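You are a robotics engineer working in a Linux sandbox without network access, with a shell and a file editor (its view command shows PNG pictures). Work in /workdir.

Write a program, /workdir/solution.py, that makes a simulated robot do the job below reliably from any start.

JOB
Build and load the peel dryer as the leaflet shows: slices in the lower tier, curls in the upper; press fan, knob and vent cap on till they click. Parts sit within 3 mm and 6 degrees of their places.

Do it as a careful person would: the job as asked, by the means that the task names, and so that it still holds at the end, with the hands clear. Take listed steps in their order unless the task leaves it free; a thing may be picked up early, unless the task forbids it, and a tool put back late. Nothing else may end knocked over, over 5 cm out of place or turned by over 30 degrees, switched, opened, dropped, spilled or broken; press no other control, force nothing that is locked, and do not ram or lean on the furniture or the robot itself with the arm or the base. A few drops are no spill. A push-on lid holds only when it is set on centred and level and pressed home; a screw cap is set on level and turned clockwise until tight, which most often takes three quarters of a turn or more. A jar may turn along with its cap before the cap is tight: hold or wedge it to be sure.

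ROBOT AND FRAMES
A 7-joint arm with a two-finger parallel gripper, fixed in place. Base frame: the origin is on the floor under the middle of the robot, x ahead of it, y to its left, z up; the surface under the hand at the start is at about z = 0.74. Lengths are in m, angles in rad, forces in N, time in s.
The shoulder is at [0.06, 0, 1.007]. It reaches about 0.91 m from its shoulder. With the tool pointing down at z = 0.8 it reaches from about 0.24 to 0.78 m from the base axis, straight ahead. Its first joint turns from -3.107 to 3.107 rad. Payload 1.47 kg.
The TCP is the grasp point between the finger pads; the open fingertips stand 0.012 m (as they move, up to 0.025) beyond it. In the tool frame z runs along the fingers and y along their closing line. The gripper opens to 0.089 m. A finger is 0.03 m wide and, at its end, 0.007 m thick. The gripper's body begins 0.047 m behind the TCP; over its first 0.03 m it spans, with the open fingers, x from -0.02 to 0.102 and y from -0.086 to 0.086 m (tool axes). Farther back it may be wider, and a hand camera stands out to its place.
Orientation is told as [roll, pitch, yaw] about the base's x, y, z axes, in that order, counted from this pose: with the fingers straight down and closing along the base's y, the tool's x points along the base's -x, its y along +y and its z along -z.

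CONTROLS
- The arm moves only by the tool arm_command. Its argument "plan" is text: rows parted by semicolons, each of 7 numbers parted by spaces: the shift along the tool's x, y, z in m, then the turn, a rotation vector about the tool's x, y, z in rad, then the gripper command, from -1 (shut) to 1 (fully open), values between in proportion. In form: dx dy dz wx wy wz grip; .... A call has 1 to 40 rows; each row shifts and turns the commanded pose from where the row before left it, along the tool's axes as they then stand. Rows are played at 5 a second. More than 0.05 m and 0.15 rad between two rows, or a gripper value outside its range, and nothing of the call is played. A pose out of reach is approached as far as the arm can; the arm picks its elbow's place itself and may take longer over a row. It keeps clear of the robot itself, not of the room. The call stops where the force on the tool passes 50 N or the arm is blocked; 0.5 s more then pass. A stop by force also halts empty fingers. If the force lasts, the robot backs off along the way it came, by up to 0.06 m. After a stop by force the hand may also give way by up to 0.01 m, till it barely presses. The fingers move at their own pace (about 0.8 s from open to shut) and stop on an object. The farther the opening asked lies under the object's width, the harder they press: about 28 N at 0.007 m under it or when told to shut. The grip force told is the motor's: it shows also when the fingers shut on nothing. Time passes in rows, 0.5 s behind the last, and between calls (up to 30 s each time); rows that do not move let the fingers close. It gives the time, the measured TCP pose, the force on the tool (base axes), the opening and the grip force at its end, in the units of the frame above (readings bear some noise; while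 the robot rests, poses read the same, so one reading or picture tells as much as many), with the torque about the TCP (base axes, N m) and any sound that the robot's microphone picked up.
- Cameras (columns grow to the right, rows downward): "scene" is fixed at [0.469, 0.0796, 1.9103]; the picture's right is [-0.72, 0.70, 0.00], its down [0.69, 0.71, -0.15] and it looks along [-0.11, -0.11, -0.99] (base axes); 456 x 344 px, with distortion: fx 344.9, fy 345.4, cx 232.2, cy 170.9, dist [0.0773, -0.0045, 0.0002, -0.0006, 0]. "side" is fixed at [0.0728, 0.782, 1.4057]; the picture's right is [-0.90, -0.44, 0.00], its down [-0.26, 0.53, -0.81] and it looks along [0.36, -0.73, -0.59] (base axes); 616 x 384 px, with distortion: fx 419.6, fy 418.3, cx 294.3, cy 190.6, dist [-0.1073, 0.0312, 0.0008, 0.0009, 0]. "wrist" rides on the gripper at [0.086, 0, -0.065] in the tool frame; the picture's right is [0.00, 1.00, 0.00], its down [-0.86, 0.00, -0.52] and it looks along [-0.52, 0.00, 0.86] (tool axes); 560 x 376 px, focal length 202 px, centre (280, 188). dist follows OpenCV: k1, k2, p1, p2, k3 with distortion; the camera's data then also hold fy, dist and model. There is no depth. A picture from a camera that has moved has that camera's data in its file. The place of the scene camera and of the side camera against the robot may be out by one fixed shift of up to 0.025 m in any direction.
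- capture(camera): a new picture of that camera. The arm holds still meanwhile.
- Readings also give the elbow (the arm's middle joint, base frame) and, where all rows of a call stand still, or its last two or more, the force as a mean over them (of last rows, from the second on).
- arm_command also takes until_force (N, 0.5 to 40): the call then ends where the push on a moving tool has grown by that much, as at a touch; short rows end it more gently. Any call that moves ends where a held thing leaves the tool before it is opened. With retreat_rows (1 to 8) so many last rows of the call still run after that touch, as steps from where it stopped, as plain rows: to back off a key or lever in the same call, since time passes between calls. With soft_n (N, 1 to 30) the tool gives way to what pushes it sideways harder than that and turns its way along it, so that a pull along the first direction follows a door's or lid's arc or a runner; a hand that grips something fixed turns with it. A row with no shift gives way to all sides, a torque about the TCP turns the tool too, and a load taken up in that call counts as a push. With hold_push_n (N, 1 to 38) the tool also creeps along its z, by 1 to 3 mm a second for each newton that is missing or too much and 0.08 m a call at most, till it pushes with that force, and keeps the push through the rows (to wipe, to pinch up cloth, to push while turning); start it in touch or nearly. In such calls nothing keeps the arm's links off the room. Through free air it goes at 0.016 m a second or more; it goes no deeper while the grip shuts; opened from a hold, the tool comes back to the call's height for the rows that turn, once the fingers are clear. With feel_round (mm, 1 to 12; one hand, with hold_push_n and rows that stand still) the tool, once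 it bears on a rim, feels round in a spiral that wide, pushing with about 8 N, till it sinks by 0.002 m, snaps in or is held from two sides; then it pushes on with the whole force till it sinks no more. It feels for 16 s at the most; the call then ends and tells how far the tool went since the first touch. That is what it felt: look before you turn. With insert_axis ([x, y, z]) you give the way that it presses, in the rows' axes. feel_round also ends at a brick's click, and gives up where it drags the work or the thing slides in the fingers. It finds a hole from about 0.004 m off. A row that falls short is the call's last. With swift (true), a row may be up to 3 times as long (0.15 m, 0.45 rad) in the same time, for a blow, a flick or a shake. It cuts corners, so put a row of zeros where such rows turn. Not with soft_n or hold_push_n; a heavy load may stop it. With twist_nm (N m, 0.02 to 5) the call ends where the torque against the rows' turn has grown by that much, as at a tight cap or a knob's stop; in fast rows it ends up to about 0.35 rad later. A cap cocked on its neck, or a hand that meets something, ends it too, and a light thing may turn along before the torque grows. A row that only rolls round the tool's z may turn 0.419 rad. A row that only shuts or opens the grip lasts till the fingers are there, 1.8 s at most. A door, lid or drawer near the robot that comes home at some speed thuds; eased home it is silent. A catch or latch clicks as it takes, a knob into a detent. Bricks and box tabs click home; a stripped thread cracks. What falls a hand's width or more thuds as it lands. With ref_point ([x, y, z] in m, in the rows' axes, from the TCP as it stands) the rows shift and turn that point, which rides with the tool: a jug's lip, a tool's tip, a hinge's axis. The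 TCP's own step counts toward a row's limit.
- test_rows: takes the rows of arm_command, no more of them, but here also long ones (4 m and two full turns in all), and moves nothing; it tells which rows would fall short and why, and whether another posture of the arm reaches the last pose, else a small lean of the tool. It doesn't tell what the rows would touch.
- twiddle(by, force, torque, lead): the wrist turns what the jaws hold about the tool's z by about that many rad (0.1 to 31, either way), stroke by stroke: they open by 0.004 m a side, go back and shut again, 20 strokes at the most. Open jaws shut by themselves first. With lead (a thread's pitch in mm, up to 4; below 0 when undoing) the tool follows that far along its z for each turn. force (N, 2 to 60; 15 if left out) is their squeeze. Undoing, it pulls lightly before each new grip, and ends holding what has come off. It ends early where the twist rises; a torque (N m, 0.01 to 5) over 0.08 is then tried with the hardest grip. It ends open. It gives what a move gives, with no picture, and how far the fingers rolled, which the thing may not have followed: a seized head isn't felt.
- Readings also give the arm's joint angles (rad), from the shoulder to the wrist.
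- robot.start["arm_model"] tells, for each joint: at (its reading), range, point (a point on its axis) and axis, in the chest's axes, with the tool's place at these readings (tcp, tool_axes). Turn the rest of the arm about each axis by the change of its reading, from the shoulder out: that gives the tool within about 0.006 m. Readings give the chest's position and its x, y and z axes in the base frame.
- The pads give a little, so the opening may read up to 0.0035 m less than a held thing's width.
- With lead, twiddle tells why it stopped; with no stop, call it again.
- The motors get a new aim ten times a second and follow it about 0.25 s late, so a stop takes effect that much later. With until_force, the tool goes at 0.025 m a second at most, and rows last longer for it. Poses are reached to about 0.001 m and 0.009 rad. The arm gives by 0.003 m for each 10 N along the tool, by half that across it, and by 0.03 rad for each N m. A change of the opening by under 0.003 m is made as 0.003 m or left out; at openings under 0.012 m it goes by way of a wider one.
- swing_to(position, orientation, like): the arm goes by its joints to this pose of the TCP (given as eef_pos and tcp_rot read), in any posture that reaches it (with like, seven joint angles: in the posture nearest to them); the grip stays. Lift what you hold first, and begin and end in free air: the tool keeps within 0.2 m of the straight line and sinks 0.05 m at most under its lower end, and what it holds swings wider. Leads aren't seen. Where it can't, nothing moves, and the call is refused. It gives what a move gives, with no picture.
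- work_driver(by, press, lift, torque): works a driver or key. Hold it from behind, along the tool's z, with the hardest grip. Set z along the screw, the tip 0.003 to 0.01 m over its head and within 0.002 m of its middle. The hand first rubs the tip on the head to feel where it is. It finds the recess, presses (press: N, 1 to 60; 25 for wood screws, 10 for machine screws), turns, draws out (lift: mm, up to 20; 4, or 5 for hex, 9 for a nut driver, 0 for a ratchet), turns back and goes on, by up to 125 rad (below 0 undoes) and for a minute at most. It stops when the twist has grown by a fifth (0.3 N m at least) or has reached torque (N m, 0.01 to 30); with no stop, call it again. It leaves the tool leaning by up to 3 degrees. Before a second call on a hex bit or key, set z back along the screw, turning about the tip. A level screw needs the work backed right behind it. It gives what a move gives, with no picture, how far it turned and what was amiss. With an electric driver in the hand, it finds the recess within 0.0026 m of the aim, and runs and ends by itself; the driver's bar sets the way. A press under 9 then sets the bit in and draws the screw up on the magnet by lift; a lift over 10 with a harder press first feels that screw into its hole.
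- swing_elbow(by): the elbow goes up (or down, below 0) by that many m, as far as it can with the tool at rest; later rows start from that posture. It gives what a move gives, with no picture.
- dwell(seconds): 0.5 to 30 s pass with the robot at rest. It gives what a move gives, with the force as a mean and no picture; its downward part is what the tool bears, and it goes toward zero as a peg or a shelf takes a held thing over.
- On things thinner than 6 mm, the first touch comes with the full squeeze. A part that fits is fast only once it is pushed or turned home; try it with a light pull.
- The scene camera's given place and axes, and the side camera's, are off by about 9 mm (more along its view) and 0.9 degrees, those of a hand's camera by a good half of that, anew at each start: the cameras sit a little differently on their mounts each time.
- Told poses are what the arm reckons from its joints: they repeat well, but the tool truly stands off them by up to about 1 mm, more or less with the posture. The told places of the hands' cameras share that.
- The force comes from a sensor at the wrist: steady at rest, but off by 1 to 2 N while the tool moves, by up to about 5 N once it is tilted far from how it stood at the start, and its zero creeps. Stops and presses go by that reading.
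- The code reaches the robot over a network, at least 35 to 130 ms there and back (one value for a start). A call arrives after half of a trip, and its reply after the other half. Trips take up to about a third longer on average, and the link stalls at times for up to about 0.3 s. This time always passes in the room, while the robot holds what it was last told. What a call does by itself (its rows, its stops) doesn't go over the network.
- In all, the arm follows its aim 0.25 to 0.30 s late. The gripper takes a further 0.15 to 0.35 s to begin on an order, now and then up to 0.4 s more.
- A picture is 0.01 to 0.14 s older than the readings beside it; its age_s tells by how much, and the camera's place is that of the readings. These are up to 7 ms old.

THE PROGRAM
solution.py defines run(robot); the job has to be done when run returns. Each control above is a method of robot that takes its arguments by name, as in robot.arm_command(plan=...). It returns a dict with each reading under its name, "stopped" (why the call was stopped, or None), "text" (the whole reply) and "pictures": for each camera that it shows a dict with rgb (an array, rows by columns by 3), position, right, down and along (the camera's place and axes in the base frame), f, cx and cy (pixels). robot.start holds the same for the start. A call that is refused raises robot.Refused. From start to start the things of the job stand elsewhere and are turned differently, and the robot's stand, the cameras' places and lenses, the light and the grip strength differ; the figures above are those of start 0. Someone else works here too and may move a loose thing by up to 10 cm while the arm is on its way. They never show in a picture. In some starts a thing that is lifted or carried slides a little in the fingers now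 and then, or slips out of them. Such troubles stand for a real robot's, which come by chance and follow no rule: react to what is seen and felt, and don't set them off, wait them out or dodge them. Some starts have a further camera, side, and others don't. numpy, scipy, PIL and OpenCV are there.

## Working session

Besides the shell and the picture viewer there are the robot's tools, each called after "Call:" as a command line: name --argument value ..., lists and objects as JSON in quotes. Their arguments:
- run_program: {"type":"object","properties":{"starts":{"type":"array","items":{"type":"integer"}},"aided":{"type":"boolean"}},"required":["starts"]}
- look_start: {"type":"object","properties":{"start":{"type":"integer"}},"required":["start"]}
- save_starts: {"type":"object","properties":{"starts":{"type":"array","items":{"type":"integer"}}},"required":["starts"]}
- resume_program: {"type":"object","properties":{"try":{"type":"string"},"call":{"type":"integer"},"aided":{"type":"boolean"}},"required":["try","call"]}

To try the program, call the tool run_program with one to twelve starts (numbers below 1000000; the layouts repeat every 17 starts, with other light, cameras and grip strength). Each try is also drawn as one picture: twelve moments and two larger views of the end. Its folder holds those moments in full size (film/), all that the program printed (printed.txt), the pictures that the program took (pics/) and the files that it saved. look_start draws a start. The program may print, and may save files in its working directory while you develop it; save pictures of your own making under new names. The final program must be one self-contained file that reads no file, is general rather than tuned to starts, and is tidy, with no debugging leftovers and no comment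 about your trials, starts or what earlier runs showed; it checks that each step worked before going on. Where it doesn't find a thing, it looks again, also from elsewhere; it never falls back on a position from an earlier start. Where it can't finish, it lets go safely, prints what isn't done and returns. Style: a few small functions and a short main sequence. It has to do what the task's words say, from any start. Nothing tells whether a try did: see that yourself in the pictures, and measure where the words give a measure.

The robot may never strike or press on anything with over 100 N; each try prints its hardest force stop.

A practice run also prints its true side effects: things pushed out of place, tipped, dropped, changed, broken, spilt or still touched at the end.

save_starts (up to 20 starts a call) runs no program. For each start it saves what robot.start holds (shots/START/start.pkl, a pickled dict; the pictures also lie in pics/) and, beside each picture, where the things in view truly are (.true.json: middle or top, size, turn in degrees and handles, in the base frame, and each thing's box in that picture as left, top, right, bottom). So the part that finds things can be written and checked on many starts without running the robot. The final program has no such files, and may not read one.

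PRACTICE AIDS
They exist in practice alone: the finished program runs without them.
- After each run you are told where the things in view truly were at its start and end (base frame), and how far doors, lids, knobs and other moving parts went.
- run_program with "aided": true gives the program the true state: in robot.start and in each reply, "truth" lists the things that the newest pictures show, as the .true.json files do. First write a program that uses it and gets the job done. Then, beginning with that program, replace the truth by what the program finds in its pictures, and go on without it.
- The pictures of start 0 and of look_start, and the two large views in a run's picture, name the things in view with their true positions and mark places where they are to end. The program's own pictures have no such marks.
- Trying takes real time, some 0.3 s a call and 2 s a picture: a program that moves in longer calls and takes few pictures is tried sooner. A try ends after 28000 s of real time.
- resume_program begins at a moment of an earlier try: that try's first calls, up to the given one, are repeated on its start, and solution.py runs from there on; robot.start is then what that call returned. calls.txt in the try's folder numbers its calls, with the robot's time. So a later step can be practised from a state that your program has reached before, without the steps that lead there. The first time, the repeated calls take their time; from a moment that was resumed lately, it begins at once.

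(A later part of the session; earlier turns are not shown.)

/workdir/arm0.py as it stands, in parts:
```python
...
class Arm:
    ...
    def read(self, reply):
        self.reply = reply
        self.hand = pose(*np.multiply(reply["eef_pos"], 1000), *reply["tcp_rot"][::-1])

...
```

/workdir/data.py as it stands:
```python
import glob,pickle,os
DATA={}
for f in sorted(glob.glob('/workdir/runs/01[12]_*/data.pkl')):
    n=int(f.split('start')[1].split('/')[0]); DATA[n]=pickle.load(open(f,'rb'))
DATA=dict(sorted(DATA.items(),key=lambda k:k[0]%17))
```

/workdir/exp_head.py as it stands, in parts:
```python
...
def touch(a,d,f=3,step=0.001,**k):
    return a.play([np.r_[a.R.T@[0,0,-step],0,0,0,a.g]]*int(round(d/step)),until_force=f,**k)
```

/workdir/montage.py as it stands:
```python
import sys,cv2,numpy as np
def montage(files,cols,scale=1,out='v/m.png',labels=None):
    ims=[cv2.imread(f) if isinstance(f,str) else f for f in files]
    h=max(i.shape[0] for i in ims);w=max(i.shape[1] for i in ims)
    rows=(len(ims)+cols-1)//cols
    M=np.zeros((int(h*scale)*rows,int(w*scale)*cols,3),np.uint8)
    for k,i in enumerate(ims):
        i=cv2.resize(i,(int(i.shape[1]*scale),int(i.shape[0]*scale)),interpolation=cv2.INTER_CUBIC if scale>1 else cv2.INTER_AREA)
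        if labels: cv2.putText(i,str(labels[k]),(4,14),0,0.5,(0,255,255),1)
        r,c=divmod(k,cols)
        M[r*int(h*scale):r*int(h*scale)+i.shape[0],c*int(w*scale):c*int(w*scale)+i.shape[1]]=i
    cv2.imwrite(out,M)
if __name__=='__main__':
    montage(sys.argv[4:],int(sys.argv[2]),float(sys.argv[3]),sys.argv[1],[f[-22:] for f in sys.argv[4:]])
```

```bash
cd /workdir && grep -A3 '^slice' runs/005_start0/printed.txt | grep grip | cut -c1-90; mkdir -p src && cat > src/a_geo.py <<'E'
"""Builds and loads the peel dryer, guided by the hand camera and by touch.

Lengths are in mm. A pose is a 4x4 matrix. The hand's frame has z up along the fingers, y along their closing
line and the camera on its -x side; a part's frame lies at the middle of its underside.
"""
from dataclasses import dataclass, field

import cv2
import numpy as np
from numpy import pi, radians
from numpy.linalg import inv, norm
from scipy.optimize import least_squares
from scipy.spatial.transform import Rotation

TABLE = 740.0
SHOULDER = np.array([60.0, 0.0])


class Trouble(Exception):
    """A step did not work."""


# ---------------------------------------------------------------- geometry

def pose(x=0.0, y=0.0, z=0.0, roll=0.0, pitch=0.0, yaw=0.0):
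    T = np.eye(4)
    T[:3, :3] = Rotation.from_euler("xyz", [roll, pitch, yaw]).as_matrix()
    T[:3, 3] = x, y, z
    return T


def numbers(T):
    """The six arguments of pose() that give T."""
    return np.r_[T[:3, 3], Rotation.from_matrix(T[:3, :3]).as_euler("xyz")]


def apply(T, points):
    return np.asarray(points, float) @ T[:3, :3].T + T[:3, 3]


def bearing(T):
    return np.arctan2(T[1, 3] - SHOULDER[1], T[0, 3] - SHOULDER[0])


def apart(A, B):
    return norm(A[:2, 3] - B[:2, 3])


def line(a, b, count=16):
    """Points along an edge, each followed by the edge's direction."""
    a, b = np.array(a, float), np.array(b, float)
    return np.c_[np.linspace(a, b, count + 2)[1:-1], np.tile((b - a) / norm(b - a), (count, 1))]


def frame(x, y, z):
    corners = [(x, y, z), (-x, y, z), (-x, -y, z), (x, -y, z)]
    return np.vstack([line(a, b, int(np.clip(norm(np.subtract(a, b)) / 4, 4, 24)))
                      for a, b in zip(corners, corners[1:] + corners[:1])])


def circle(radius, z, count=40):
    a = np.arange(count) * 2 * pi / count
    return np.c_[radius * np.cos(a), radius * np.sin(a), z + 0 * a, -np.sin(a), np.cos(a), 0 * a]


def box(x0, x1, y0, y1, z0, z1):
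    """A convex solid: rows of planes that are negative inside."""
    return np.c_[np.vstack([np.eye(3), -np.eye(3)]), [-x1, -y1, -z1, x0, y0, z0]]


def drum(radius, z0, z1):
    return np.vstack([np.c_[circle(1, 0, 16)[:, :3], np.full(16, -radius)], [0, 0, 1, -z1], [0, 0, -1, z0]])


def walls(outer, inner, z0, z1):
    return [box(inner, outer, -outer, outer, z0, z1) @ pose(yaw=k * pi / 2) for k in range(4)]


def moved(solids, T):
    back = inv(T)
    return [solid @ back for solid in solids]


def clearance(points, solids):
    return min((points @ s[:, :3].T + s[:, 3]).max(axis=1).min() for s in solids)


def hidden(points, eye, solids):
    """Which points the solids hide from the eye."""
    found = np.zeros(len(points), bool)
    for s in solids:
        here, slope = points @ s[:, :3].T + s[:, 3] + 0.4, (eye - points) @ s[:, :3].T + 1e-9
        enter = np.where(slope < 0, -here / slope, 0).max(axis=1)
        found |= enter < np.where(slope > 0, -here / slope, 1).min(axis=1)
    return found


def fingertip(opening):
    """How far the fingertips stand beyond the grasp point."""
    return np.sqrt(55 ** 2 - (opening / 2 - 9) ** 2) - 30


E
cat > src/b_kinds.py <<'E'
# ---------------------------------------------------------------- the parts

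def green(r, g, b):
    return g > 1.15 * np.maximum(r, b)


def blue(r, g, b):
    return (b > 1.4 * r) & (b > 1.15 * g)


def orange(r, g, b):
    return (b < 0.35 * r) & (g < 0.62 * r)


def amber(r, g, b):
    return (b < 0.55 * r) & (g > 0.5 * r) & (g < 0.95 * r)


def yellow(r, g, b):
    return (b < 0.55 * r) & (g > 0.72 * r)


def grey(r, g, b):
    return np.minimum(np.minimum(r, g), b) > 0.7 * np.maximum(np.maximum(r, g), b)


@dataclass(eq=False)
class Kind:
    """A part's looks and shape. The first edge lies in the plane in which it is searched for."""
    name: str
    edges: list
    solids: list
    colour: object
    patch: np.ndarray
    period: float = 0.0
    count: int = 1

    def __post_init__(self):
        self.edges = np.vstack(self.edges)
        self.outline = self.edges[np.abs(self.edges[:, 2] - self.edges[0, 2]) < 3]
        self.radius = norm(self.edges[:, :2], axis=1).max()


BASE = Kind("base", [frame(70, 70, 72), frame(64, 64, 72), frame(58, 58, 20.6)],
            walls(70, 64, 0, 72) + walls(64, 58, 0, 48) + [box(-70, 70, -118, -70, 0, 26), box(70, 86, -29, 29, 0, 36)],
            grey, frame(67, 67, 72), pi / 2)
FILTER = Kind("filter", [frame(4, 25, 54)], [box(-4, 4, -25, 25, 0, 54)], yellow, frame(2, 22, 54), pi)
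KNOB = Kind("knob", [circle(12.6, 17), circle(13.6, 0)], [drum(13, 0, 17)], orange, np.vstack([circle(4, 17), circle(9, 17)]))
FAN = Kind("fan", [circle(29, 2), circle(9, 21)], [drum(9, 0, 21), drum(28, 0, 2)], blue, circle(20, 2))
GUARD = Kind("guard", [frame(63, 63, 3), circle(9, 15.5)], [box(-63, 63, -63, 63, 0, 3), drum(9, 3, 15.5)], grey, frame(61.5, 61.5, 3), pi / 2)
TIER = Kind("tier", [frame(70, 70, 40), frame(64, 64, 40), circle(8, 30), frame(70, 70, 6)],
            walls(70, 64, 6, 40) + [box(-64, 64, -64, 64, 0, 7), box(-60, 60, -1.5, 1.5, 7, 15), box(-1.5, 1.5, -60, 60, 7, 15), drum(8, 7, 30)],
            green, frame(67, 67, 40), pi / 2, 2)
SLICE = Kind("slice", [circle(24.5, 8), circle(21.5, 8)], [drum(25, 0, 8)], amber, circle(14, 8), count=4)
CURL = Kind("curl", [circle(16.5, 21), circle(14.5, 21)], [drum(20, 0, 21)], orange, circle(18, 21), count=4)
LID = Kind("lid", [frame(70, 70, 9.5), circle(16, 22), circle(12.4, 22)], [box(-70, 70, -70, 70, 0, 9.5), drum(16, 9, 22)], grey, frame(40, 40, 9.5), pi / 2)
CAP = Kind("cap", [circle(18, 20), circle(19, 10)], [drum(19, 10, 20)], green, circle(14, 20))
LOOSE = [FILTER, KNOB, FAN, GUARD, TIER, SLICE, CURL, LID, CAP]


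E
cat > src/c_vision.py <<'E'
# ---------------------------------------------------------------- seeing

class Camera:
    """Where the camera sits on the hand, and what white looks like to it."""
    def __init__(self):
        self.mount = pose(-86.35, 0, 64.45, pitch=radians(-31.15)) @ pose(roll=pi, yaw=pi / 2)
        self.white = np.ones(3, np.float32)


def sample(image, uv):
    uv = uv.astype(np.float32)
    return cv2.remap(image, uv[..., 0], uv[..., 1], cv2.INTER_CUBIC, borderMode=cv2.BORDER_REPLICATE)


def grain(image, faint=0.12):
    """Per pixel, the cosine and sine of twice the edge's direction, fading where the edge is faint."""
    soft = cv2.GaussianBlur(np.log(np.maximum(image, 0) + 25), (0, 0), 0.6)
    gx, gy = cv2.Sobel(soft, -1, 1, 0, scale=0.25), cv2.Sobel(soft, -1, 0, 1, scale=0.25)
    xx, xy, yy = (gx * gx).sum(-1), (gx * gy).sum(-1), (gy * gy).sum(-1)
    return np.dstack([yy - xx, -2 * xy]) / (xx + yy + faint ** 2)[..., None]


def doubled(direction):
    angle = 2 * np.arctan2(direction[:, 1], direction[:, 0])
    return np.c_[np.cos(angle), np.sin(angle)]


class View:
    """One picture, with the hand's pose and the solids that may hide things in it."""
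    def __init__(self, camera, picture, hand, solids):
        self.camera, self.hand, self.solids = camera, hand, solids
        self.image = picture["rgb"].astype(np.float32)
        self.focal, self.centre = picture["f"], np.array([picture["cx"], picture["cy"]])
        self.grain = grain(self.image)

    def project(self, points):
        seen = apply(inv(self.hand @ self.camera.mount), points)
        return seen[..., :2] / np.maximum(seen[..., 2:], 1) * self.focal + self.centre

    def inside(self, uv):
        return ((uv > 4) & (uv < np.array(self.image.shape[1::-1]) - 5)).all(axis=-1)

    def colours(self, points):
        return sample(self.image, self.project(points)) / self.camera.white

    def trace(self, kind, T):
        """The edge points of a part at T that are in sight, their pixels and their directions."""
        points = apply(T, kind.edges[:, :3])
        uv = self.project(points)
        along = self.project(apply(T, kind.edges[:, :3] + 0.1 * kind.edges[:, 3:])) - uv
        eye = (self.hand @ self.camera.mount)[:3, 3]
        ok = self.inside(uv) & ~hidden(points, eye, self.solids + moved(kind.solids, T))
        return kind.edges[ok, :3], uv[ok], along[ok] / norm(along[ok], axis=1, keepdims=True)

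    def marks(self, kind, T, window):
        """Edge points of the part, the picture's strongest edge near each, and that edge's normal."""
        points, uv, along = self.trace(kind, T)
        across, steps = along[:, ::-1] * [1, -1], np.arange(-window - 1, window + 1.1, 0.25)
        if not len(uv):
            return points, uv, across
        probe = uv[:, None] + steps[:, None] * across[:, None]
        profile = sum(sample(self.image, probe + k * along[:, None]) for k in (-1, 0, 1)) / 3
        contrast = norm(profile[:, 6:] - profile[:, :-6], axis=-1)
        middle = contrast[:, 1:-1]
        peaks = np.where((middle >= contrast[:, 2:]) & (middle > contrast[:, :-2]), middle, 0)
        best = (peaks * np.exp(-(steps[4:-4] / window) ** 2)).argmax(axis=1)
        rows = np.arange(len(uv))
        a, b, c = (contrast[rows, best + k] for k in range(3))
        shift = steps[best + 4] + 0.125 * (a - c) / np.minimum(a - 2 * b + c, -1e-6)
        ok = peaks[rows, best] > 5
        return points[ok], (uv + shift[:, None] * across)[ok], across[ok]

    def search(self, kind, T, span):
        """Likely poses of a part within span of T, in T's plane, the best first."""
        cell = 1.0 if span + kind.radius < 100 else 2.0
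        size = int(kind.radius / cell) + 2
        axis = np.arange(-int(span / cell) - size, int(span / cell) + size + 1) * cell
        grid = apply(T, np.dstack([*np.meshgrid(axis, axis), np.full((len(axis),) * 2, kind.edges[0, 2])]))
        flat, valid = self.colours(grid), self.inside(self.project(grid))
        layers = [*np.moveaxis(grain(flat) * valid[..., None], -1, 0), kind.colour(*np.moveaxis(flat, -1, 0)) & valid]

        def response(layer, points, weights):
            kernel = np.zeros((2 * size + 1,) * 2, np.float32)
            np.add.at(kernel, tuple(np.rint(points[:, 1::-1] / cell).astype(int).T + size), weights / len(points))
            return cv2.filter2D(layer.astype(np.float32), -1, kernel, borderType=cv2.BORDER_CONSTANT)

        yaws, scores = np.arange(0, kind.period + 1e-6, 5 / kind.radius), []
        for yaw in yaws:
            turn = pose(yaw=yaw)
            points, weights = apply(turn, kind.outline[:, :3]), doubled(apply(turn, kind.outline[:, 3:]))
            shape = response(layers[0], points, weights[:, 0]) + response(layers[1], points, weights[:, 1])
            scores.append(shape * np.minimum(0.15 + 2 * response(layers[2], apply(turn, kind.patch[:, :3]), 1), 1))
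        best, found = np.max(scores, axis=0), []
        best[np.hypot(*np.meshgrid(axis, axis)) > span] = 0
        while len(found) < kind.count + 2 and best.max() > 0.15:
            row, column = np.unravel_index(best.argmax(), best.shape)
            found.append(T @ pose(axis[column], axis[row], yaw=yaws[np.argmax([s[row, column] for s in scores])]))
            cv2.circle(best, (int(column), int(row)), size, 0, -1)
        return found


def fit(kind, T, views, slack):
    """Settles a part's pose on its edges; slack tells how far each of the six numbers may be out."""
    x, slack = np.zeros(6), np.asarray(slack, float) + 1e-9
    for window in (4, 3, 2.5, 2, 1.5, 1.5):
        marks = [view.marks(kind, T @ pose(*x), window) for view in views]

        def misses(x):
            at = T @ pose(*x)
            return np.concatenate([((view.project(apply(at, points)) - uv) * across).sum(axis=1)
                                   for view, (points, uv, across) in zip(views, marks)])

        miss, step = misses(x), np.zeros(6)
        J = np.array([misses(x + d) - miss for d in np.eye(6) * 1e-4]).T / 1e-4
        for _ in range(4):
            weighted = J.T / (1 + ((miss + J @ step) * 4 / window) ** 2)
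            step = -np.linalg.solve(weighted @ J + np.diag(slack ** -2), weighted @ miss + x * slack ** -2)
        x = x + step
    return T @ pose(*x)


def support(kind, T, views):
    """How well the pictures bear out a part at T, from 0 to 1."""
    votes = []
    for view in views:
        _, uv, along = view.trace(kind, T)
        if len(uv):
            votes.extend((sample(view.grain, uv[None])[0] * doubled(along)).sum(axis=1))
    return np.sum(votes) / max(len(votes), 0.3 * len(kind.edges))


def hand_solids(opening):
    low, half = -fingertip(opening), opening / 2
    finger = [box(-17, 17, half - 1, half + 9, low - 2, 20), box(-17, 17, half - 1, half + 16, low + 5, 45),
              box(-22, 22, 0, half + 45, low + 42, 90)]
    return finger + moved(finger, pose(yaw=pi))


E
cat > dev.py <<'E'
import glob,time,pickle
for f in sorted(glob.glob('/workdir/src/[a-z]_*.py')): exec(compile(open(f).read(),f,'exec'))
from montage import montage
np.set_printoptions(suppress=True,linewidth=200)
def mkview(cam,p):
    H=pose(*np.multiply(p['eef_pos'],1000),*p['tcp_rot'])
    v=View(cam,p,H,moved(hand_solids(p['opening']*1000),H)); v.name=p['name']; v.p=p; return v
def show(v,kind,T,half=None,out=300,gain=1.3,dots=True):
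    half=half or kind.radius*1.5
    c=apply(T,[0,0,kind.edges[0,2]]);u=v.project(c);d=apply(inv(v.hand@v.camera.mount),c)[2];s=out/(2*half*v.focal/d)
    im=cv2.warpAffine(np.clip(v.image[...,::-1]/v.camera.white[::-1]*gain,0,255).astype(np.uint8),np.array([[s,0,out/2-s*u[0]],[0,s,out/2-s*u[1]]]),(out,out),flags=cv2.INTER_CUBIC)
    if dots:
        for a in (v.trace(kind,T)[1]-u)*s+out/2: cv2.circle(im,(int(a[0]*16),int(a[1]*16)),14,(255,0,255),-1,cv2.LINE_AA,4)
    return im
NAMES={'peel dryer base':BASE,'air filter':FILTER,'fan guard':GUARD,'drying tier':TIER,'mandarin slice':SLICE,'peel curl':CURL,'dryer lid':LID,'fan':FAN,'vent cap':CAP}
def truepose(t):
    T=pose(t['centre'][0]*1000,t['centre'][1]*1000,t['centre'][2]*1000-t['size'][2]*500,yaw=radians(t['yaw']))
    return T@pose(-8,24) if t['name']=='peel dryer base' else T
E
cat > t.py <<'E'
from dev import *
from data import *
for n,(L,TR) in DATA.items():
    cam=Camera();V=[mkview(cam,p) for p in L];B=truepose([t for t in TR if t['name']=='peel dryer base'][0])
    t=time.time();v=V[0];C=v.search(BASE,pose(*v.hand[:2,3],TABLE),520);t1=time.time()
    F=[fit(BASE,c,[v],[9,9,15,.02,.02,.1]) for c in C]
    print(n,[(round(apart(f,B)),round(support(BASE,f,[v]),2)) for f in F],round(t1-t,1),round(time.time()-t1,2))
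E
python t.py
```

```text
  grip [0.3531, -0.1858, 0.7789] [-0.3, -0.1, -0.1] 0.0483 3.0 ['mean force: [-0.48, -0.04
  grip [0.3535, -0.2662, 0.7791] [-0.6, -0.1, 0.6] 0.0483 3.6 ['mean force: [-0.51, -0.01,
  grip [0.3726, -0.3463, 0.7795] [-0.5, 0.2, 0.5] 0.0483 2.6 ['mean force: [-0.37, 0.25, 0
  grip [0.373, -0.4257, 0.7795] [0.2, 0.3, -0.1] 0.0474 0.8 ['mean force: [-0.08, 0.29, 0.
17 [(5, np.float64(0.9)), (304, np.float64(0.39)), (226, np.float64(0.51))] 1.8 0.04
1 [(4, np.float64(0.81)), (148, np.float64(0.48)), (158, np.float64(0.25))] 1.7 0.05
19 [(6, np.float64(0.77)), (436, np.float64(0.31)), (259, np.float64(0.23))] 1.7 0.05
20 [(7, np.float64(0.78)), (377, np.float64(0.52)), (313, np.float64(0.23))] 1.7 0.05
4 [(4, np.float64(0.92)), (141, np.float64(0.36)), (406, np.float64(0.58))] 1.7 0.05
5 [(11, np.float64(0.83)), (327, np.float64(0.25)), (222, np.float64(0.39))] 1.7 0.04
23 [(4, np.float64(0.86)), (175, np.float64(0.56)), (404, np.float64(0.31))] 1.7 0.05
7 [(2, np.float64(0.87)), (387, np.float64(0.27)), (367, np.float64(0.26))] 1.6 0.05
8 [(3, np.float64(0.93)), (172, np.float64(0.42)), (459, np.float64(0.26))] 1.7 0.05
9 [(3, np.float64(0.94)), (127, np.float64(0.42)), (202, np.float64(0.45))] 1.7 0.05
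10 [(3, np.float64(0.88)), (327, np.float64(0.26)), (136, np.float64(0.34))] 1.7 0.05
11 [(3, np.float64(0.82)), (340, np.float64(0.12)), (203, np.float64(0.04))] 1.7 0.04
12 [(7, np.float64(0.96)), (376, np.float64(0.59)), (163, np.float64(0.41))] 1.7 0.05
13 [(3, np.float64(0.94)), (375, np.float64(0.61)), (186, np.float64(0.62))] 1.7 0.05
14 [(9, np.float64(0.82)), (165, np.float64(0.39)), (150, np.float64(0.24))] 1.7 0.05
15 [(5, np.float64(0.91)), (317, np.float64(0.27)), (138, np.float64(0.31))] 1.7 0.05
16 [(8, np.float64(0.81)), (175, np.float64(0.26)), (655, np.float64(0.2))] 1.7 0.04
```

```bash
cd /workdir; ls -la . src; cat src/a_geo.py src/b_kinds.py src/c_vision.py
```

```text
.:
total 112
drwxr-xr-x  9 agent agent 4096 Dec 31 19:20 .
drwxr-xr-x 22 root  root  4096 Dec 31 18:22 ..
-rw-r--r--  1 agent agent 4014 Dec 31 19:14 arm0.py
-rw-r--r--  1 agent agent  440 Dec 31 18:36 cal3.pkl
-rw-r--r--  1 agent agent  226 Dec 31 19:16 data.py
-rw-r--r--  1 agent agent 1268 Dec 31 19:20 dev.py
-rw-r--r--  1 agent agent 4626 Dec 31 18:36 edge.py
-rw-r--r--  1 agent agent  993 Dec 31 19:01 exp_head.py
-rw-r--r--  1 agent agent 1452 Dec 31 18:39 kin.py
-rw-r--r--  1 agent agent   62 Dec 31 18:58 last.sh
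-rw-r--r--  1 agent agent 1252 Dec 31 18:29 lib.py
-rw-r--r--  1 agent agent 1059 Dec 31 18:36 m1.py
-rw-r--r--  1 agent agent  661 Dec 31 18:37 m3.py
-rw-r--r--  1 agent agent   86 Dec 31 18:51 m5.py
-rw-r--r--  1 agent agent  831 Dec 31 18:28 montage.py
-rw-r--r--  1 agent agent 2845 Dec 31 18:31 mv.py
drwxr-xr-x  2 agent agent 4096 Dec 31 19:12 old
drwxr-xr-x  2 agent agent 4096 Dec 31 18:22 pics
drwxr-xr-x 32 agent agent 4096 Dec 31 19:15 runs
drwxr-xr-x 19 agent agent 4096 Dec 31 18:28 shots
-rw-r--r--  1 agent agent  460 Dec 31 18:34 show.py
-rw-r--r--  1 agent agent 4014 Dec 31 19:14 solution.py
drwxr-xr-x  2 agent agent 4096 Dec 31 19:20 src
drwxr-xr-x  3 agent agent 4096 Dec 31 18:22 start0
-rw-r--r--  1 agent agent  431 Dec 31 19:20 t.py
drwxr-xr-x  2 agent agent 4096 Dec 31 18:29 v

src:
total 24
drwxr-xr-x 2 agent agent 4096 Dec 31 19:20 .
drwxr-xr-x 9 agent agent 4096 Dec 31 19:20 ..
-rw-r--r-- 1 agent agent 3120 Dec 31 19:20 a_geo.py
-rw-r--r-- 1 agent agent 2550 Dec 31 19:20 b_kinds.py
-rw-r--r-- 1 agent agent 6915 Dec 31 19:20 c_vision.py
"""Builds and loads the peel dryer, guided by the hand camera and by touch.

Lengths are in mm. A pose is a 4x4 matrix. The hand's frame has z up along the fingers, y along their closing
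line and the camera on its -x side; a part's frame lies at the middle of its underside.
"""
from dataclasses import dataclass, field

import cv2
import numpy as np
from numpy import pi, radians
from numpy.linalg import inv, norm
from scipy.optimize import least_squares
from scipy.spatial.transform import Rotation

TABLE = 740.0
SHOULDER = np.array([60.0, 0.0])


class Trouble(Exception):
    """A step did not work."""


# ---------------------------------------------------------------- geometry

def pose(x=0.0, y=0.0, z=0.0, roll=0.0, pitch=0.0, yaw=0.0):
    T = np.eye(4)
    T[:3, :3] = Rotation.from_euler("xyz", [roll, pitch, yaw]).as_matrix()
    T[:3, 3] = x, y, z
    return T


def numbers(T):
    """The six arguments of pose() that give T."""
    return np.r_[T[:3, 3], Rotation.from_matrix(T[:3, :3]).as_euler("xyz")]


def apply(T, points):
    return np.asarray(points, float) @ T[:3, :3].T + T[:3, 3]


def bearing(T):
    return np.arctan2(T[1, 3] - SHOULDER[1], T[0, 3] - SHOULDER[0])


def apart(A, B):
    return norm(A[:2, 3] - B[:2, 3])


def line(a, b, count=16):
    """Points along an edge, each followed by the edge's direction."""
    a, b = np.array(a, float), np.array(b, float)
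    return np.c_[np.linspace(a, b, count + 2)[1:-1], np.tile((b - a) / norm(b - a), (count, 1))]


def frame(x, y, z):
    corners = [(x, y, z), (-x, y, z), (-x, -y, z), (x, -y, z)]
    return np.vstack([line(a, b, int(np.clip(norm(np.subtract(a, b)) / 4, 4, 24)))
                      for a, b in zip(corners, corners[1:] + corners[:1])])


def circle(radius, z, count=40):
    a = np.arange(count) * 2 * pi / count
    return np.c_[radius * np.cos(a), radius * np.sin(a), z + 0 * a, -np.sin(a), np.cos(a), 0 * a]


def box(x0, x1, y0, y1, z0, z1):
    """A convex solid: rows of planes that are negative inside."""
    return np.c_[np.vstack([np.eye(3), -np.eye(3)]), [-x1, -y1, -z1, x0, y0, z0]]


def drum(radius, z0, z1):
    return np.vstack([np.c_[circle(1, 0, 16)[:, :3], np.full(16, -radius)], [0, 0, 1, -z1], [0, 0, -1, z0]])


def walls(outer, inner, z0, z1):
    return [box(inner, outer, -outer, outer, z0, z1) @ pose(yaw=k * pi / 2) for k in range(4)]


def moved(solids, T):
    back = inv(T)
    return [solid @ back for solid in solids]


def clearance(points, solids):
    return min((points @ s[:, :3].T + s[:, 3]).max(axis=1).min() for s in solids)


def hidden(points, eye, solids):
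    """Which points the solids hide from the eye."""
    found = np.zeros(len(points), bool)
    for s in solids:
        here, slope = points @ s[:, :3].T + s[:, 3] + 0.4, (eye - points) @ s[:, :3].T + 1e-9
        enter = np.where(slope < 0, -here / slope, 0).max(axis=1)
        found |= enter < np.where(slope > 0, -here / slope, 1).min(axis=1)
    return found


def fingertip(opening):
    """How far the fingertips stand beyond the grasp point."""
    return np.sqrt(55 ** 2 - (opening / 2 - 9) ** 2) - 30


# ---------------------------------------------------------------- the parts

def green(r, g, b):
    return g > 1.15 * np.maximum(r, b)


def blue(r, g, b):
    return (b > 1.4 * r) & (b > 1.15 * g)


def orange(r, g, b):
    return (b < 0.35 * r) & (g < 0.62 * r)


def amber(r, g, b):
    return (b < 0.55 * r) & (g > 0.5 * r) & (g < 0.95 * r)


def yellow(r, g, b):
    return (b < 0.55 * r) & (g > 0.72 * r)


def grey(r, g, b):
    return np.minimum(np.minimum(r, g), b) > 0.7 * np.maximum(np.maximum(r, g), b)


@dataclass(eq=False)
class Kind:
    """A part's looks and shape. The first edge lies in the plane in which it is searched for."""
    name: str
    edges: list
    solids: list
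    colour: object
    patch: np.ndarray
    period: float = 0.0
    count: int = 1

    def __post_init__(self):
        self.edges = np.vstack(self.edges)
        self.outline = self.edges[np.abs(self.edges[:, 2] - self.edges[0, 2]) < 3]
        self.radius = norm(self.edges[:, :2], axis=1).max()


BASE = Kind("base", [frame(70, 70, 72), frame(64, 64, 72), frame(58, 58, 20.6)],
            walls(70, 64, 0, 72) + walls(64, 58, 0, 48) + [box(-70, 70, -118, -70, 0, 26), box(70, 86, -29, 29, 0, 36)],
            grey, frame(67, 67, 72), pi / 2)
FILTER = Kind("filter", [frame(4, 25, 54)], [box(-4, 4, -25, 25, 0, 54)], yellow, frame(2, 22, 54), pi)
KNOB = Kind("knob", [circle(12.6, 17), circle(13.6, 0)], [drum(13, 0, 17)], orange, np.vstack([circle(4, 17), circle(9, 17)]))
FAN = Kind("fan", [circle(29, 2), circle(9, 21)], [drum(9, 0, 21), drum(28, 0, 2)], blue, circle(20, 2))
GUARD = Kind("guard", [frame(63, 63, 3), circle(9, 15.5)], [box(-63, 63, -63, 63, 0, 3), drum(9, 3, 15.5)], grey, frame(61.5, 61.5, 3), pi / 2)
TIER = Kind("tier", [frame(70, 70, 40), frame(64, 64, 40), circle(8, 30), frame(70, 70, 6)],
            walls(70, 64, 6, 40) + [box(-64, 64, -64, 64, 0, 7), box(-60, 60, -1.5, 1.5, 7, 15), box(-1.5, 1.5, -60, 60, 7, 15), drum(8, 7, 30)],
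            green, frame(67, 67, 40), pi / 2, 2)
SLICE = Kind("slice", [circle(24.5, 8), circle(21.5, 8)], [drum(25, 0, 8)], amber, circle(14, 8), count=4)
CURL = Kind("curl", [circle(16.5, 21), circle(14.5, 21)], [drum(20, 0, 21)], orange, circle(18, 21), count=4)
LID = Kind("lid", [frame(70, 70, 9.5), circle(16, 22), circle(12.4, 22)], [box(-70, 70, -70, 70, 0, 9.5), drum(16, 9, 22)], grey, frame(40, 40, 9.5), pi / 2)
CAP = Kind("cap", [circle(18, 20), circle(19, 10)], [drum(19, 10, 20)], green, circle(14, 20))
LOOSE = [FILTER, KNOB, FAN, GUARD, TIER, SLICE, CURL, LID, CAP]


# ---------------------------------------------------------------- seeing

class Camera:
    """Where the camera sits on the hand, and what white looks like to it."""
    def __init__(self):
        self.mount = pose(-86.35, 0, 64.45, pitch=radians(-31.15)) @ pose(roll=pi, yaw=pi / 2)
        self.white = np.ones(3, np.float32)


def sample(image, uv):
    uv = uv.astype(np.float32)
    return cv2.remap(image, uv[..., 0], uv[..., 1], cv2.INTER_CUBIC, borderMode=cv2.BORDER_REPLICATE)


def grain(image, faint=0.12):
    """Per pixel, the cosine and sine of twice the edge's direction, fading where the edge is faint."""
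    soft = cv2.GaussianBlur(np.log(np.maximum(image, 0) + 25), (0, 0), 0.6)
    gx, gy = cv2.Sobel(soft, -1, 1, 0, scale=0.25), cv2.Sobel(soft, -1, 0, 1, scale=0.25)
    xx, xy, yy = (gx * gx).sum(-1), (gx * gy).sum(-1), (gy * gy).sum(-1)
    return np.dstack([yy - xx, -2 * xy]) / (xx + yy + faint ** 2)[..., None]


def doubled(direction):
    angle = 2 * np.arctan2(direction[:, 1], direction[:, 0])
    return np.c_[np.cos(angle), np.sin(angle)]


class View:
    """One picture, with the hand's pose and the solids that may hide things in it."""
    def __init__(self, camera, picture, hand, solids):
        self.camera, self.hand, self.solids = camera, hand, solids
        self.image = picture["rgb"].astype(np.float32)
        self.focal, self.centre = picture["f"], np.array([picture["cx"], picture["cy"]])
        self.grain = grain(self.image)

    def project(self, points):
        seen = apply(inv(self.hand @ self.camera.mount), points)
        return seen[..., :2] / np.maximum(seen[..., 2:], 1) * self.focal + self.centre

    def inside(self, uv):
        return ((uv > 4) & (uv < np.array(self.image.shape[1::-1]) - 5)).all(axis=-1)

    def colours(self, points):
        return sample(self.image, self.project(points)) / self.camera.white

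    def trace(self, kind, T):
        """The edge points of a part at T that are in sight, their pixels and their directions."""
        points = apply(T, kind.edges[:, :3])
        uv = self.project(points)
        along = self.project(apply(T, kind.edges[:, :3] + 0.1 * kind.edges[:, 3:])) - uv
        eye = (self.hand @ self.camera.mount)[:3, 3]
        ok = self.inside(uv) & ~hidden(points, eye, self.solids + moved(kind.solids, T))
        return kind.edges[ok, :3], uv[ok], along[ok] / norm(along[ok], axis=1, keepdims=True)

    def marks(self, kind, T, window):
        """Edge points of the part, the picture's strongest edge near each, and that edge's normal."""
        points, uv, along = self.trace(kind, T)
        across, steps = along[:, ::-1] * [1, -1], np.arange(-window - 1, window + 1.1, 0.25)
        if not len(uv):
            return points, uv, across
        probe = uv[:, None] + steps[:, None] * across[:, None]
        profile = sum(sample(self.image, probe + k * along[:, None]) for k in (-1, 0, 1)) / 3
        contrast = norm(profile[:, 6:] - profile[:, :-6], axis=-1)
        middle = contrast[:, 1:-1]
        peaks = np.where((middle >= contrast[:, 2:]) & (middle > contrast[:, :-2]), middle, 0)
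        best = (peaks * np.exp(-(steps[4:-4] / window) ** 2)).argmax(axis=1)
        rows = np.arange(len(uv))
        a, b, c = (contrast[rows, best + k] for k in range(3))
        shift = steps[best + 4] + 0.125 * (a - c) / np.minimum(a - 2 * b + c, -1e-6)
        ok = peaks[rows, best] > 5
        return points[ok], (uv + shift[:, None] * across)[ok], across[ok]

    def search(self, kind, T, span):
        """Likely poses of a part within span of T, in T's plane, the best first."""
        cell = 1.0 if span + kind.radius < 100 else 2.0
        size = int(kind.radius / cell) + 2
        axis = np.arange(-int(span / cell) - size, int(span / cell) + size + 1) * cell
        grid = apply(T, np.dstack([*np.meshgrid(axis, axis), np.full((len(axis),) * 2, kind.edges[0, 2])]))
        flat, valid = self.colours(grid), self.inside(self.project(grid))
        layers = [*np.moveaxis(grain(flat) * valid[..., None], -1, 0), kind.colour(*np.moveaxis(flat, -1, 0)) & valid]

        def response(layer, points, weights):
            kernel = np.zeros((2 * size + 1,) * 2, np.float32)
            np.add.at(kernel, tuple(np.rint(points[:, 1::-1] / cell).astype(int).T + size), weights / len(points))
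            return cv2.filter2D(layer.astype(np.float32), -1, kernel, borderType=cv2.BORDER_CONSTANT)

        yaws, scores = np.arange(0, kind.period + 1e-6, 5 / kind.radius), []
        for yaw in yaws:
            turn = pose(yaw=yaw)
            points, weights = apply(turn, kind.outline[:, :3]), doubled(apply(turn, kind.outline[:, 3:]))
            shape = response(layers[0], points, weights[:, 0]) + response(layers[1], points, weights[:, 1])
            scores.append(shape * np.minimum(0.15 + 2 * response(layers[2], apply(turn, kind.patch[:, :3]), 1), 1))
        best, found = np.max(scores, axis=0), []
        best[np.hypot(*np.meshgrid(axis, axis)) > span] = 0
        while len(found) < kind.count + 2 and best.max() > 0.15:
            row, column = np.unravel_index(best.argmax(), best.shape)
            found.append(T @ pose(axis[column], axis[row], yaw=yaws[np.argmax([s[row, column] for s in scores])]))
            cv2.circle(best, (int(column), int(row)), size, 0, -1)
        return found


def fit(kind, T, views, slack):
    """Settles a part's pose on its edges; slack tells how far each of the six numbers may be out."""
    x, slack = np.zeros(6), np.asarray(slack, float) + 1e-9
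    for window in (4, 3, 2.5, 2, 1.5, 1.5):
        marks = [view.marks(kind, T @ pose(*x), window) for view in views]

        def misses(x):
            at = T @ pose(*x)
            return np.concatenate([((view.project(apply(at, points)) - uv) * across).sum(axis=1)
                                   for view, (points, uv, across) in zip(views, marks)])

        miss, step = misses(x), np.zeros(6)
        J = np.array([misses(x + d) - miss for d in np.eye(6) * 1e-4]).T / 1e-4
        for _ in range(4):
            weighted = J.T / (1 + ((miss + J @ step) * 4 / window) ** 2)
            step = -np.linalg.solve(weighted @ J + np.diag(slack ** -2), weighted @ miss + x * slack ** -2)
        x = x + step
    return T @ pose(*x)


def support(kind, T, views):
    """How well the pictures bear out a part at T, from 0 to 1."""
    votes = []
    for view in views:
        _, uv, along = view.trace(kind, T)
        if len(uv):
            votes.extend((sample(view.grain, uv[None])[0] * doubled(along)).sum(axis=1))
    return np.sum(votes) / max(len(votes), 0.3 * len(kind.edges))


def hand_solids(opening):
    low, half = -fingertip(opening), opening / 2
    finger = [box(-17, 17, half - 1, half + 9, low - 2, 20), box(-17, 17, half - 1, half + 16, low + 5, 45),
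              box(-22, 22, 0, half + 45, low + 42, 90)]
    return finger + moved(finger, pose(yaw=pi))
```

```bash
cd /workdir; cat dev.py data.py; cat arm0.py; cat last.sh
```

```text
import glob,time,pickle
for f in sorted(glob.glob('/workdir/src/[a-z]_*.py')): exec(compile(open(f).read(),f,'exec'))
from montage import montage
np.set_printoptions(suppress=True,linewidth=200)
def mkview(cam,p):
    H=pose(*np.multiply(p['eef_pos'],1000),*p['tcp_rot'])
    v=View(cam,p,H,moved(hand_solids(p['opening']*1000),H)); v.name=p['name']; v.p=p; return v
def show(v,kind,T,half=None,out=300,gain=1.3,dots=True):
    half=half or kind.radius*1.5
    c=apply(T,[0,0,kind.edges[0,2]]);u=v.project(c);d=apply(inv(v.hand@v.camera.mount),c)[2];s=out/(2*half*v.focal/d)
    im=cv2.warpAffine(np.clip(v.image[...,::-1]/v.camera.white[::-1]*gain,0,255).astype(np.uint8),np.array([[s,0,out/2-s*u[0]],[0,s,out/2-s*u[1]]]),(out,out),flags=cv2.INTER_CUBIC)
    if dots:
        for a in (v.trace(kind,T)[1]-u)*s+out/2: cv2.circle(im,(int(a[0]*16),int(a[1]*16)),14,(255,0,255),-1,cv2.LINE_AA,4)
    return im
NAMES={'peel dryer base':BASE,'air filter':FILTER,'fan guard':GUARD,'drying tier':TIER,'mandarin slice':SLICE,'peel curl':CURL,'dryer lid':LID,'fan':FAN,'vent cap':CAP}
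def truepose(t):
    T=pose(t['centre'][0]*1000,t['centre'][1]*1000,t['centre'][2]*1000-t['size'][2]*500,yaw=radians(t['yaw']))
    return T@pose(-8,24) if t['name']=='peel dryer base' else T
import glob,pickle,os
DATA={}
for f in sorted(glob.glob('/workdir/runs/01[12]_*/data.pkl')):
    n=int(f.split('start')[1].split('/')[0]); DATA[n]=pickle.load(open(f,'rb'))
DATA=dict(sorted(DATA.items(),key=lambda k:k[0]%17))
import pickle
import cv2
import numpy as np
from scipy.spatial.transform import Rotation

TABLE = 740.0
FLIP = np.diag([-1.0, 1.0, -1.0])
rad = np.radians


def pose(x=0.0, y=0.0, z=0.0, yaw=0.0, pitch=0.0, roll=0.0):
    T = np.eye(4)
    T[:3, :3] = Rotation.from_euler("xyz", [roll, pitch, yaw]).as_matrix()
    T[:3, 3] = x, y, z
    return T


def turn_of(R):
    return Rotation.from_matrix(R).as_rotvec()


class Arm:
    def __init__(self, robot):
        self.robot, self.grip = robot, 1.0
        self.model = {k: np.array(v, float) for k, v in robot.start["arm_model"].items()}
        self.chest = np.array(robot.start["chest position"])
        self.read(robot.start)

    def read(self, reply):
        self.reply = reply
        self.hand = pose(*np.multiply(reply["eef_pos"], 1000), *reply["tcp_rot"][::-1])

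    def forward(self, joints):
        m, R, t, axes, points = self.model, np.eye(3), np.zeros(3), [], []
        for axis, point, angle in zip(m["axis"], m["point"], joints - m["at"]):
            axes.append(R @ axis)
            points.append(R @ point + t)
            Q = cv2.Rodrigues(axis * angle)[0]
            R, t = R @ Q, t + R @ (point - Q @ point)
        tcp = R @ m["tcp"] + t
        return tcp + self.chest, R @ m["tool_axes"].T @ FLIP, np.c_[np.cross(axes, tcp - points), axes].T

    def joints_for(self, T):
        bearing, yaw = np.arctan2(T[1, 3], T[0, 3] - 60), np.arctan2(-T[0, 1], T[1, 1])
        q = np.array([bearing, 0.3, 0, 2.0, 0, 0.9, (bearing - yaw) % (2 * np.pi) - np.pi])
        for _ in range(30):
            tcp, R, J = self.forward(q)
            miss = np.r_[T[:3, 3] / 1000 - tcp, cv2.Rodrigues(T[:3, :3] @ R.T)[0][:, 0]]
            if np.abs(miss).max() < 1e-4:
                low, high = self.model["range"].T
                return q if (q > low + 0.1).all() and (q < high - 0.1).all() and q[3] > 0.68 else None
            J[:, 2] = 0
            step = np.linalg.solve(J.T @ J + 1e-4 * np.eye(7), J.T @ miss)
            q = q + step * min(1, 0.4 / np.abs(step).max())

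    def swing(self, T):
        q = self.joints_for(T)
        self.read(self.robot.swing_to(position=(T[:3, 3] / 1000).tolist(), like=q.tolist(),
                                      orientation=Rotation.from_matrix(T[:3, :3]).as_euler("xyz").tolist()))


def run(robot):
    a = Arm(robot); log = []
    truth = {}
    def note(o):
        for t in o.get('truth') or []: truth.setdefault((t['name'],tuple(np.round(t['centre'][:2],2))),t)
    def shot(name,T):
        if a.joints_for(T) is None: print('unreach',name,T[:3,3].round()); return
        try: a.swing(T)
        except robot.Refused: print('refused',name,a.joints_for(T)); return
        o=robot.capture(camera='wrist'); p=dict(o['pictures']['wrist']); note(o)
        p.update(name=name,eef_pos=a.reply['eef_pos'],tcp_rot=a.reply['tcp_rot'],opening=a.reply['opening']); log.append(p)
    note(robot.start)
    az=np.arctan2(a.hand[1,3],a.hand[0,3])
    shot('first',pose(430*np.cos(az),430*np.sin(az),1130,az+np.pi,rad(15)))
    b=[t for t in truth.values() if t['name']=='peel dryer base'][0]; y=rad(b['yaw'])
    B=pose(*np.multiply(b['centre'][:2],1000),TABLE,y)@pose(-8,24); az=np.arctan2(B[1,3],B[0,3])
    for k,(yaw,h) in enumerate(((45,260),(135,190),(225,260),(315,190))):
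        shot('cal',pose(B[0,3],B[1,3],TABLE+h,az+rad(yaw))@pose(25))
    for d,r,t in ((-32,430,0),(-27,600,20),(0,520,15),(27,600,20),(32,430,0)):
        z=az+rad(d); shot('survey',pose(r*np.cos(z),r*np.sin(z),1040,z+np.pi,rad(t)))
    seen=set()
    for t in list(truth.values()):
        if t['name'] in seen or t['name']=='peel dryer base': continue
        seen.add(t['name']); c=np.multiply(t['centre'],1000); z=np.arctan2(c[1],c[0]-60)
        for lean in (0,10,20,30):
            G=pose(c[0],c[1],c[2]+20,z+np.pi,rad(lean))
            if a.joints_for(G) is not None: break
        shot(t['name'],G@pose(50,0,220 if t['size'][0]>0.1 else 170))
    pickle.dump((log,list(truth.values())),open('data.pkl','wb'))
d=$(ls -d runs/* | tail -1); cut -c1-${1:-330} $d/printed.txt
```

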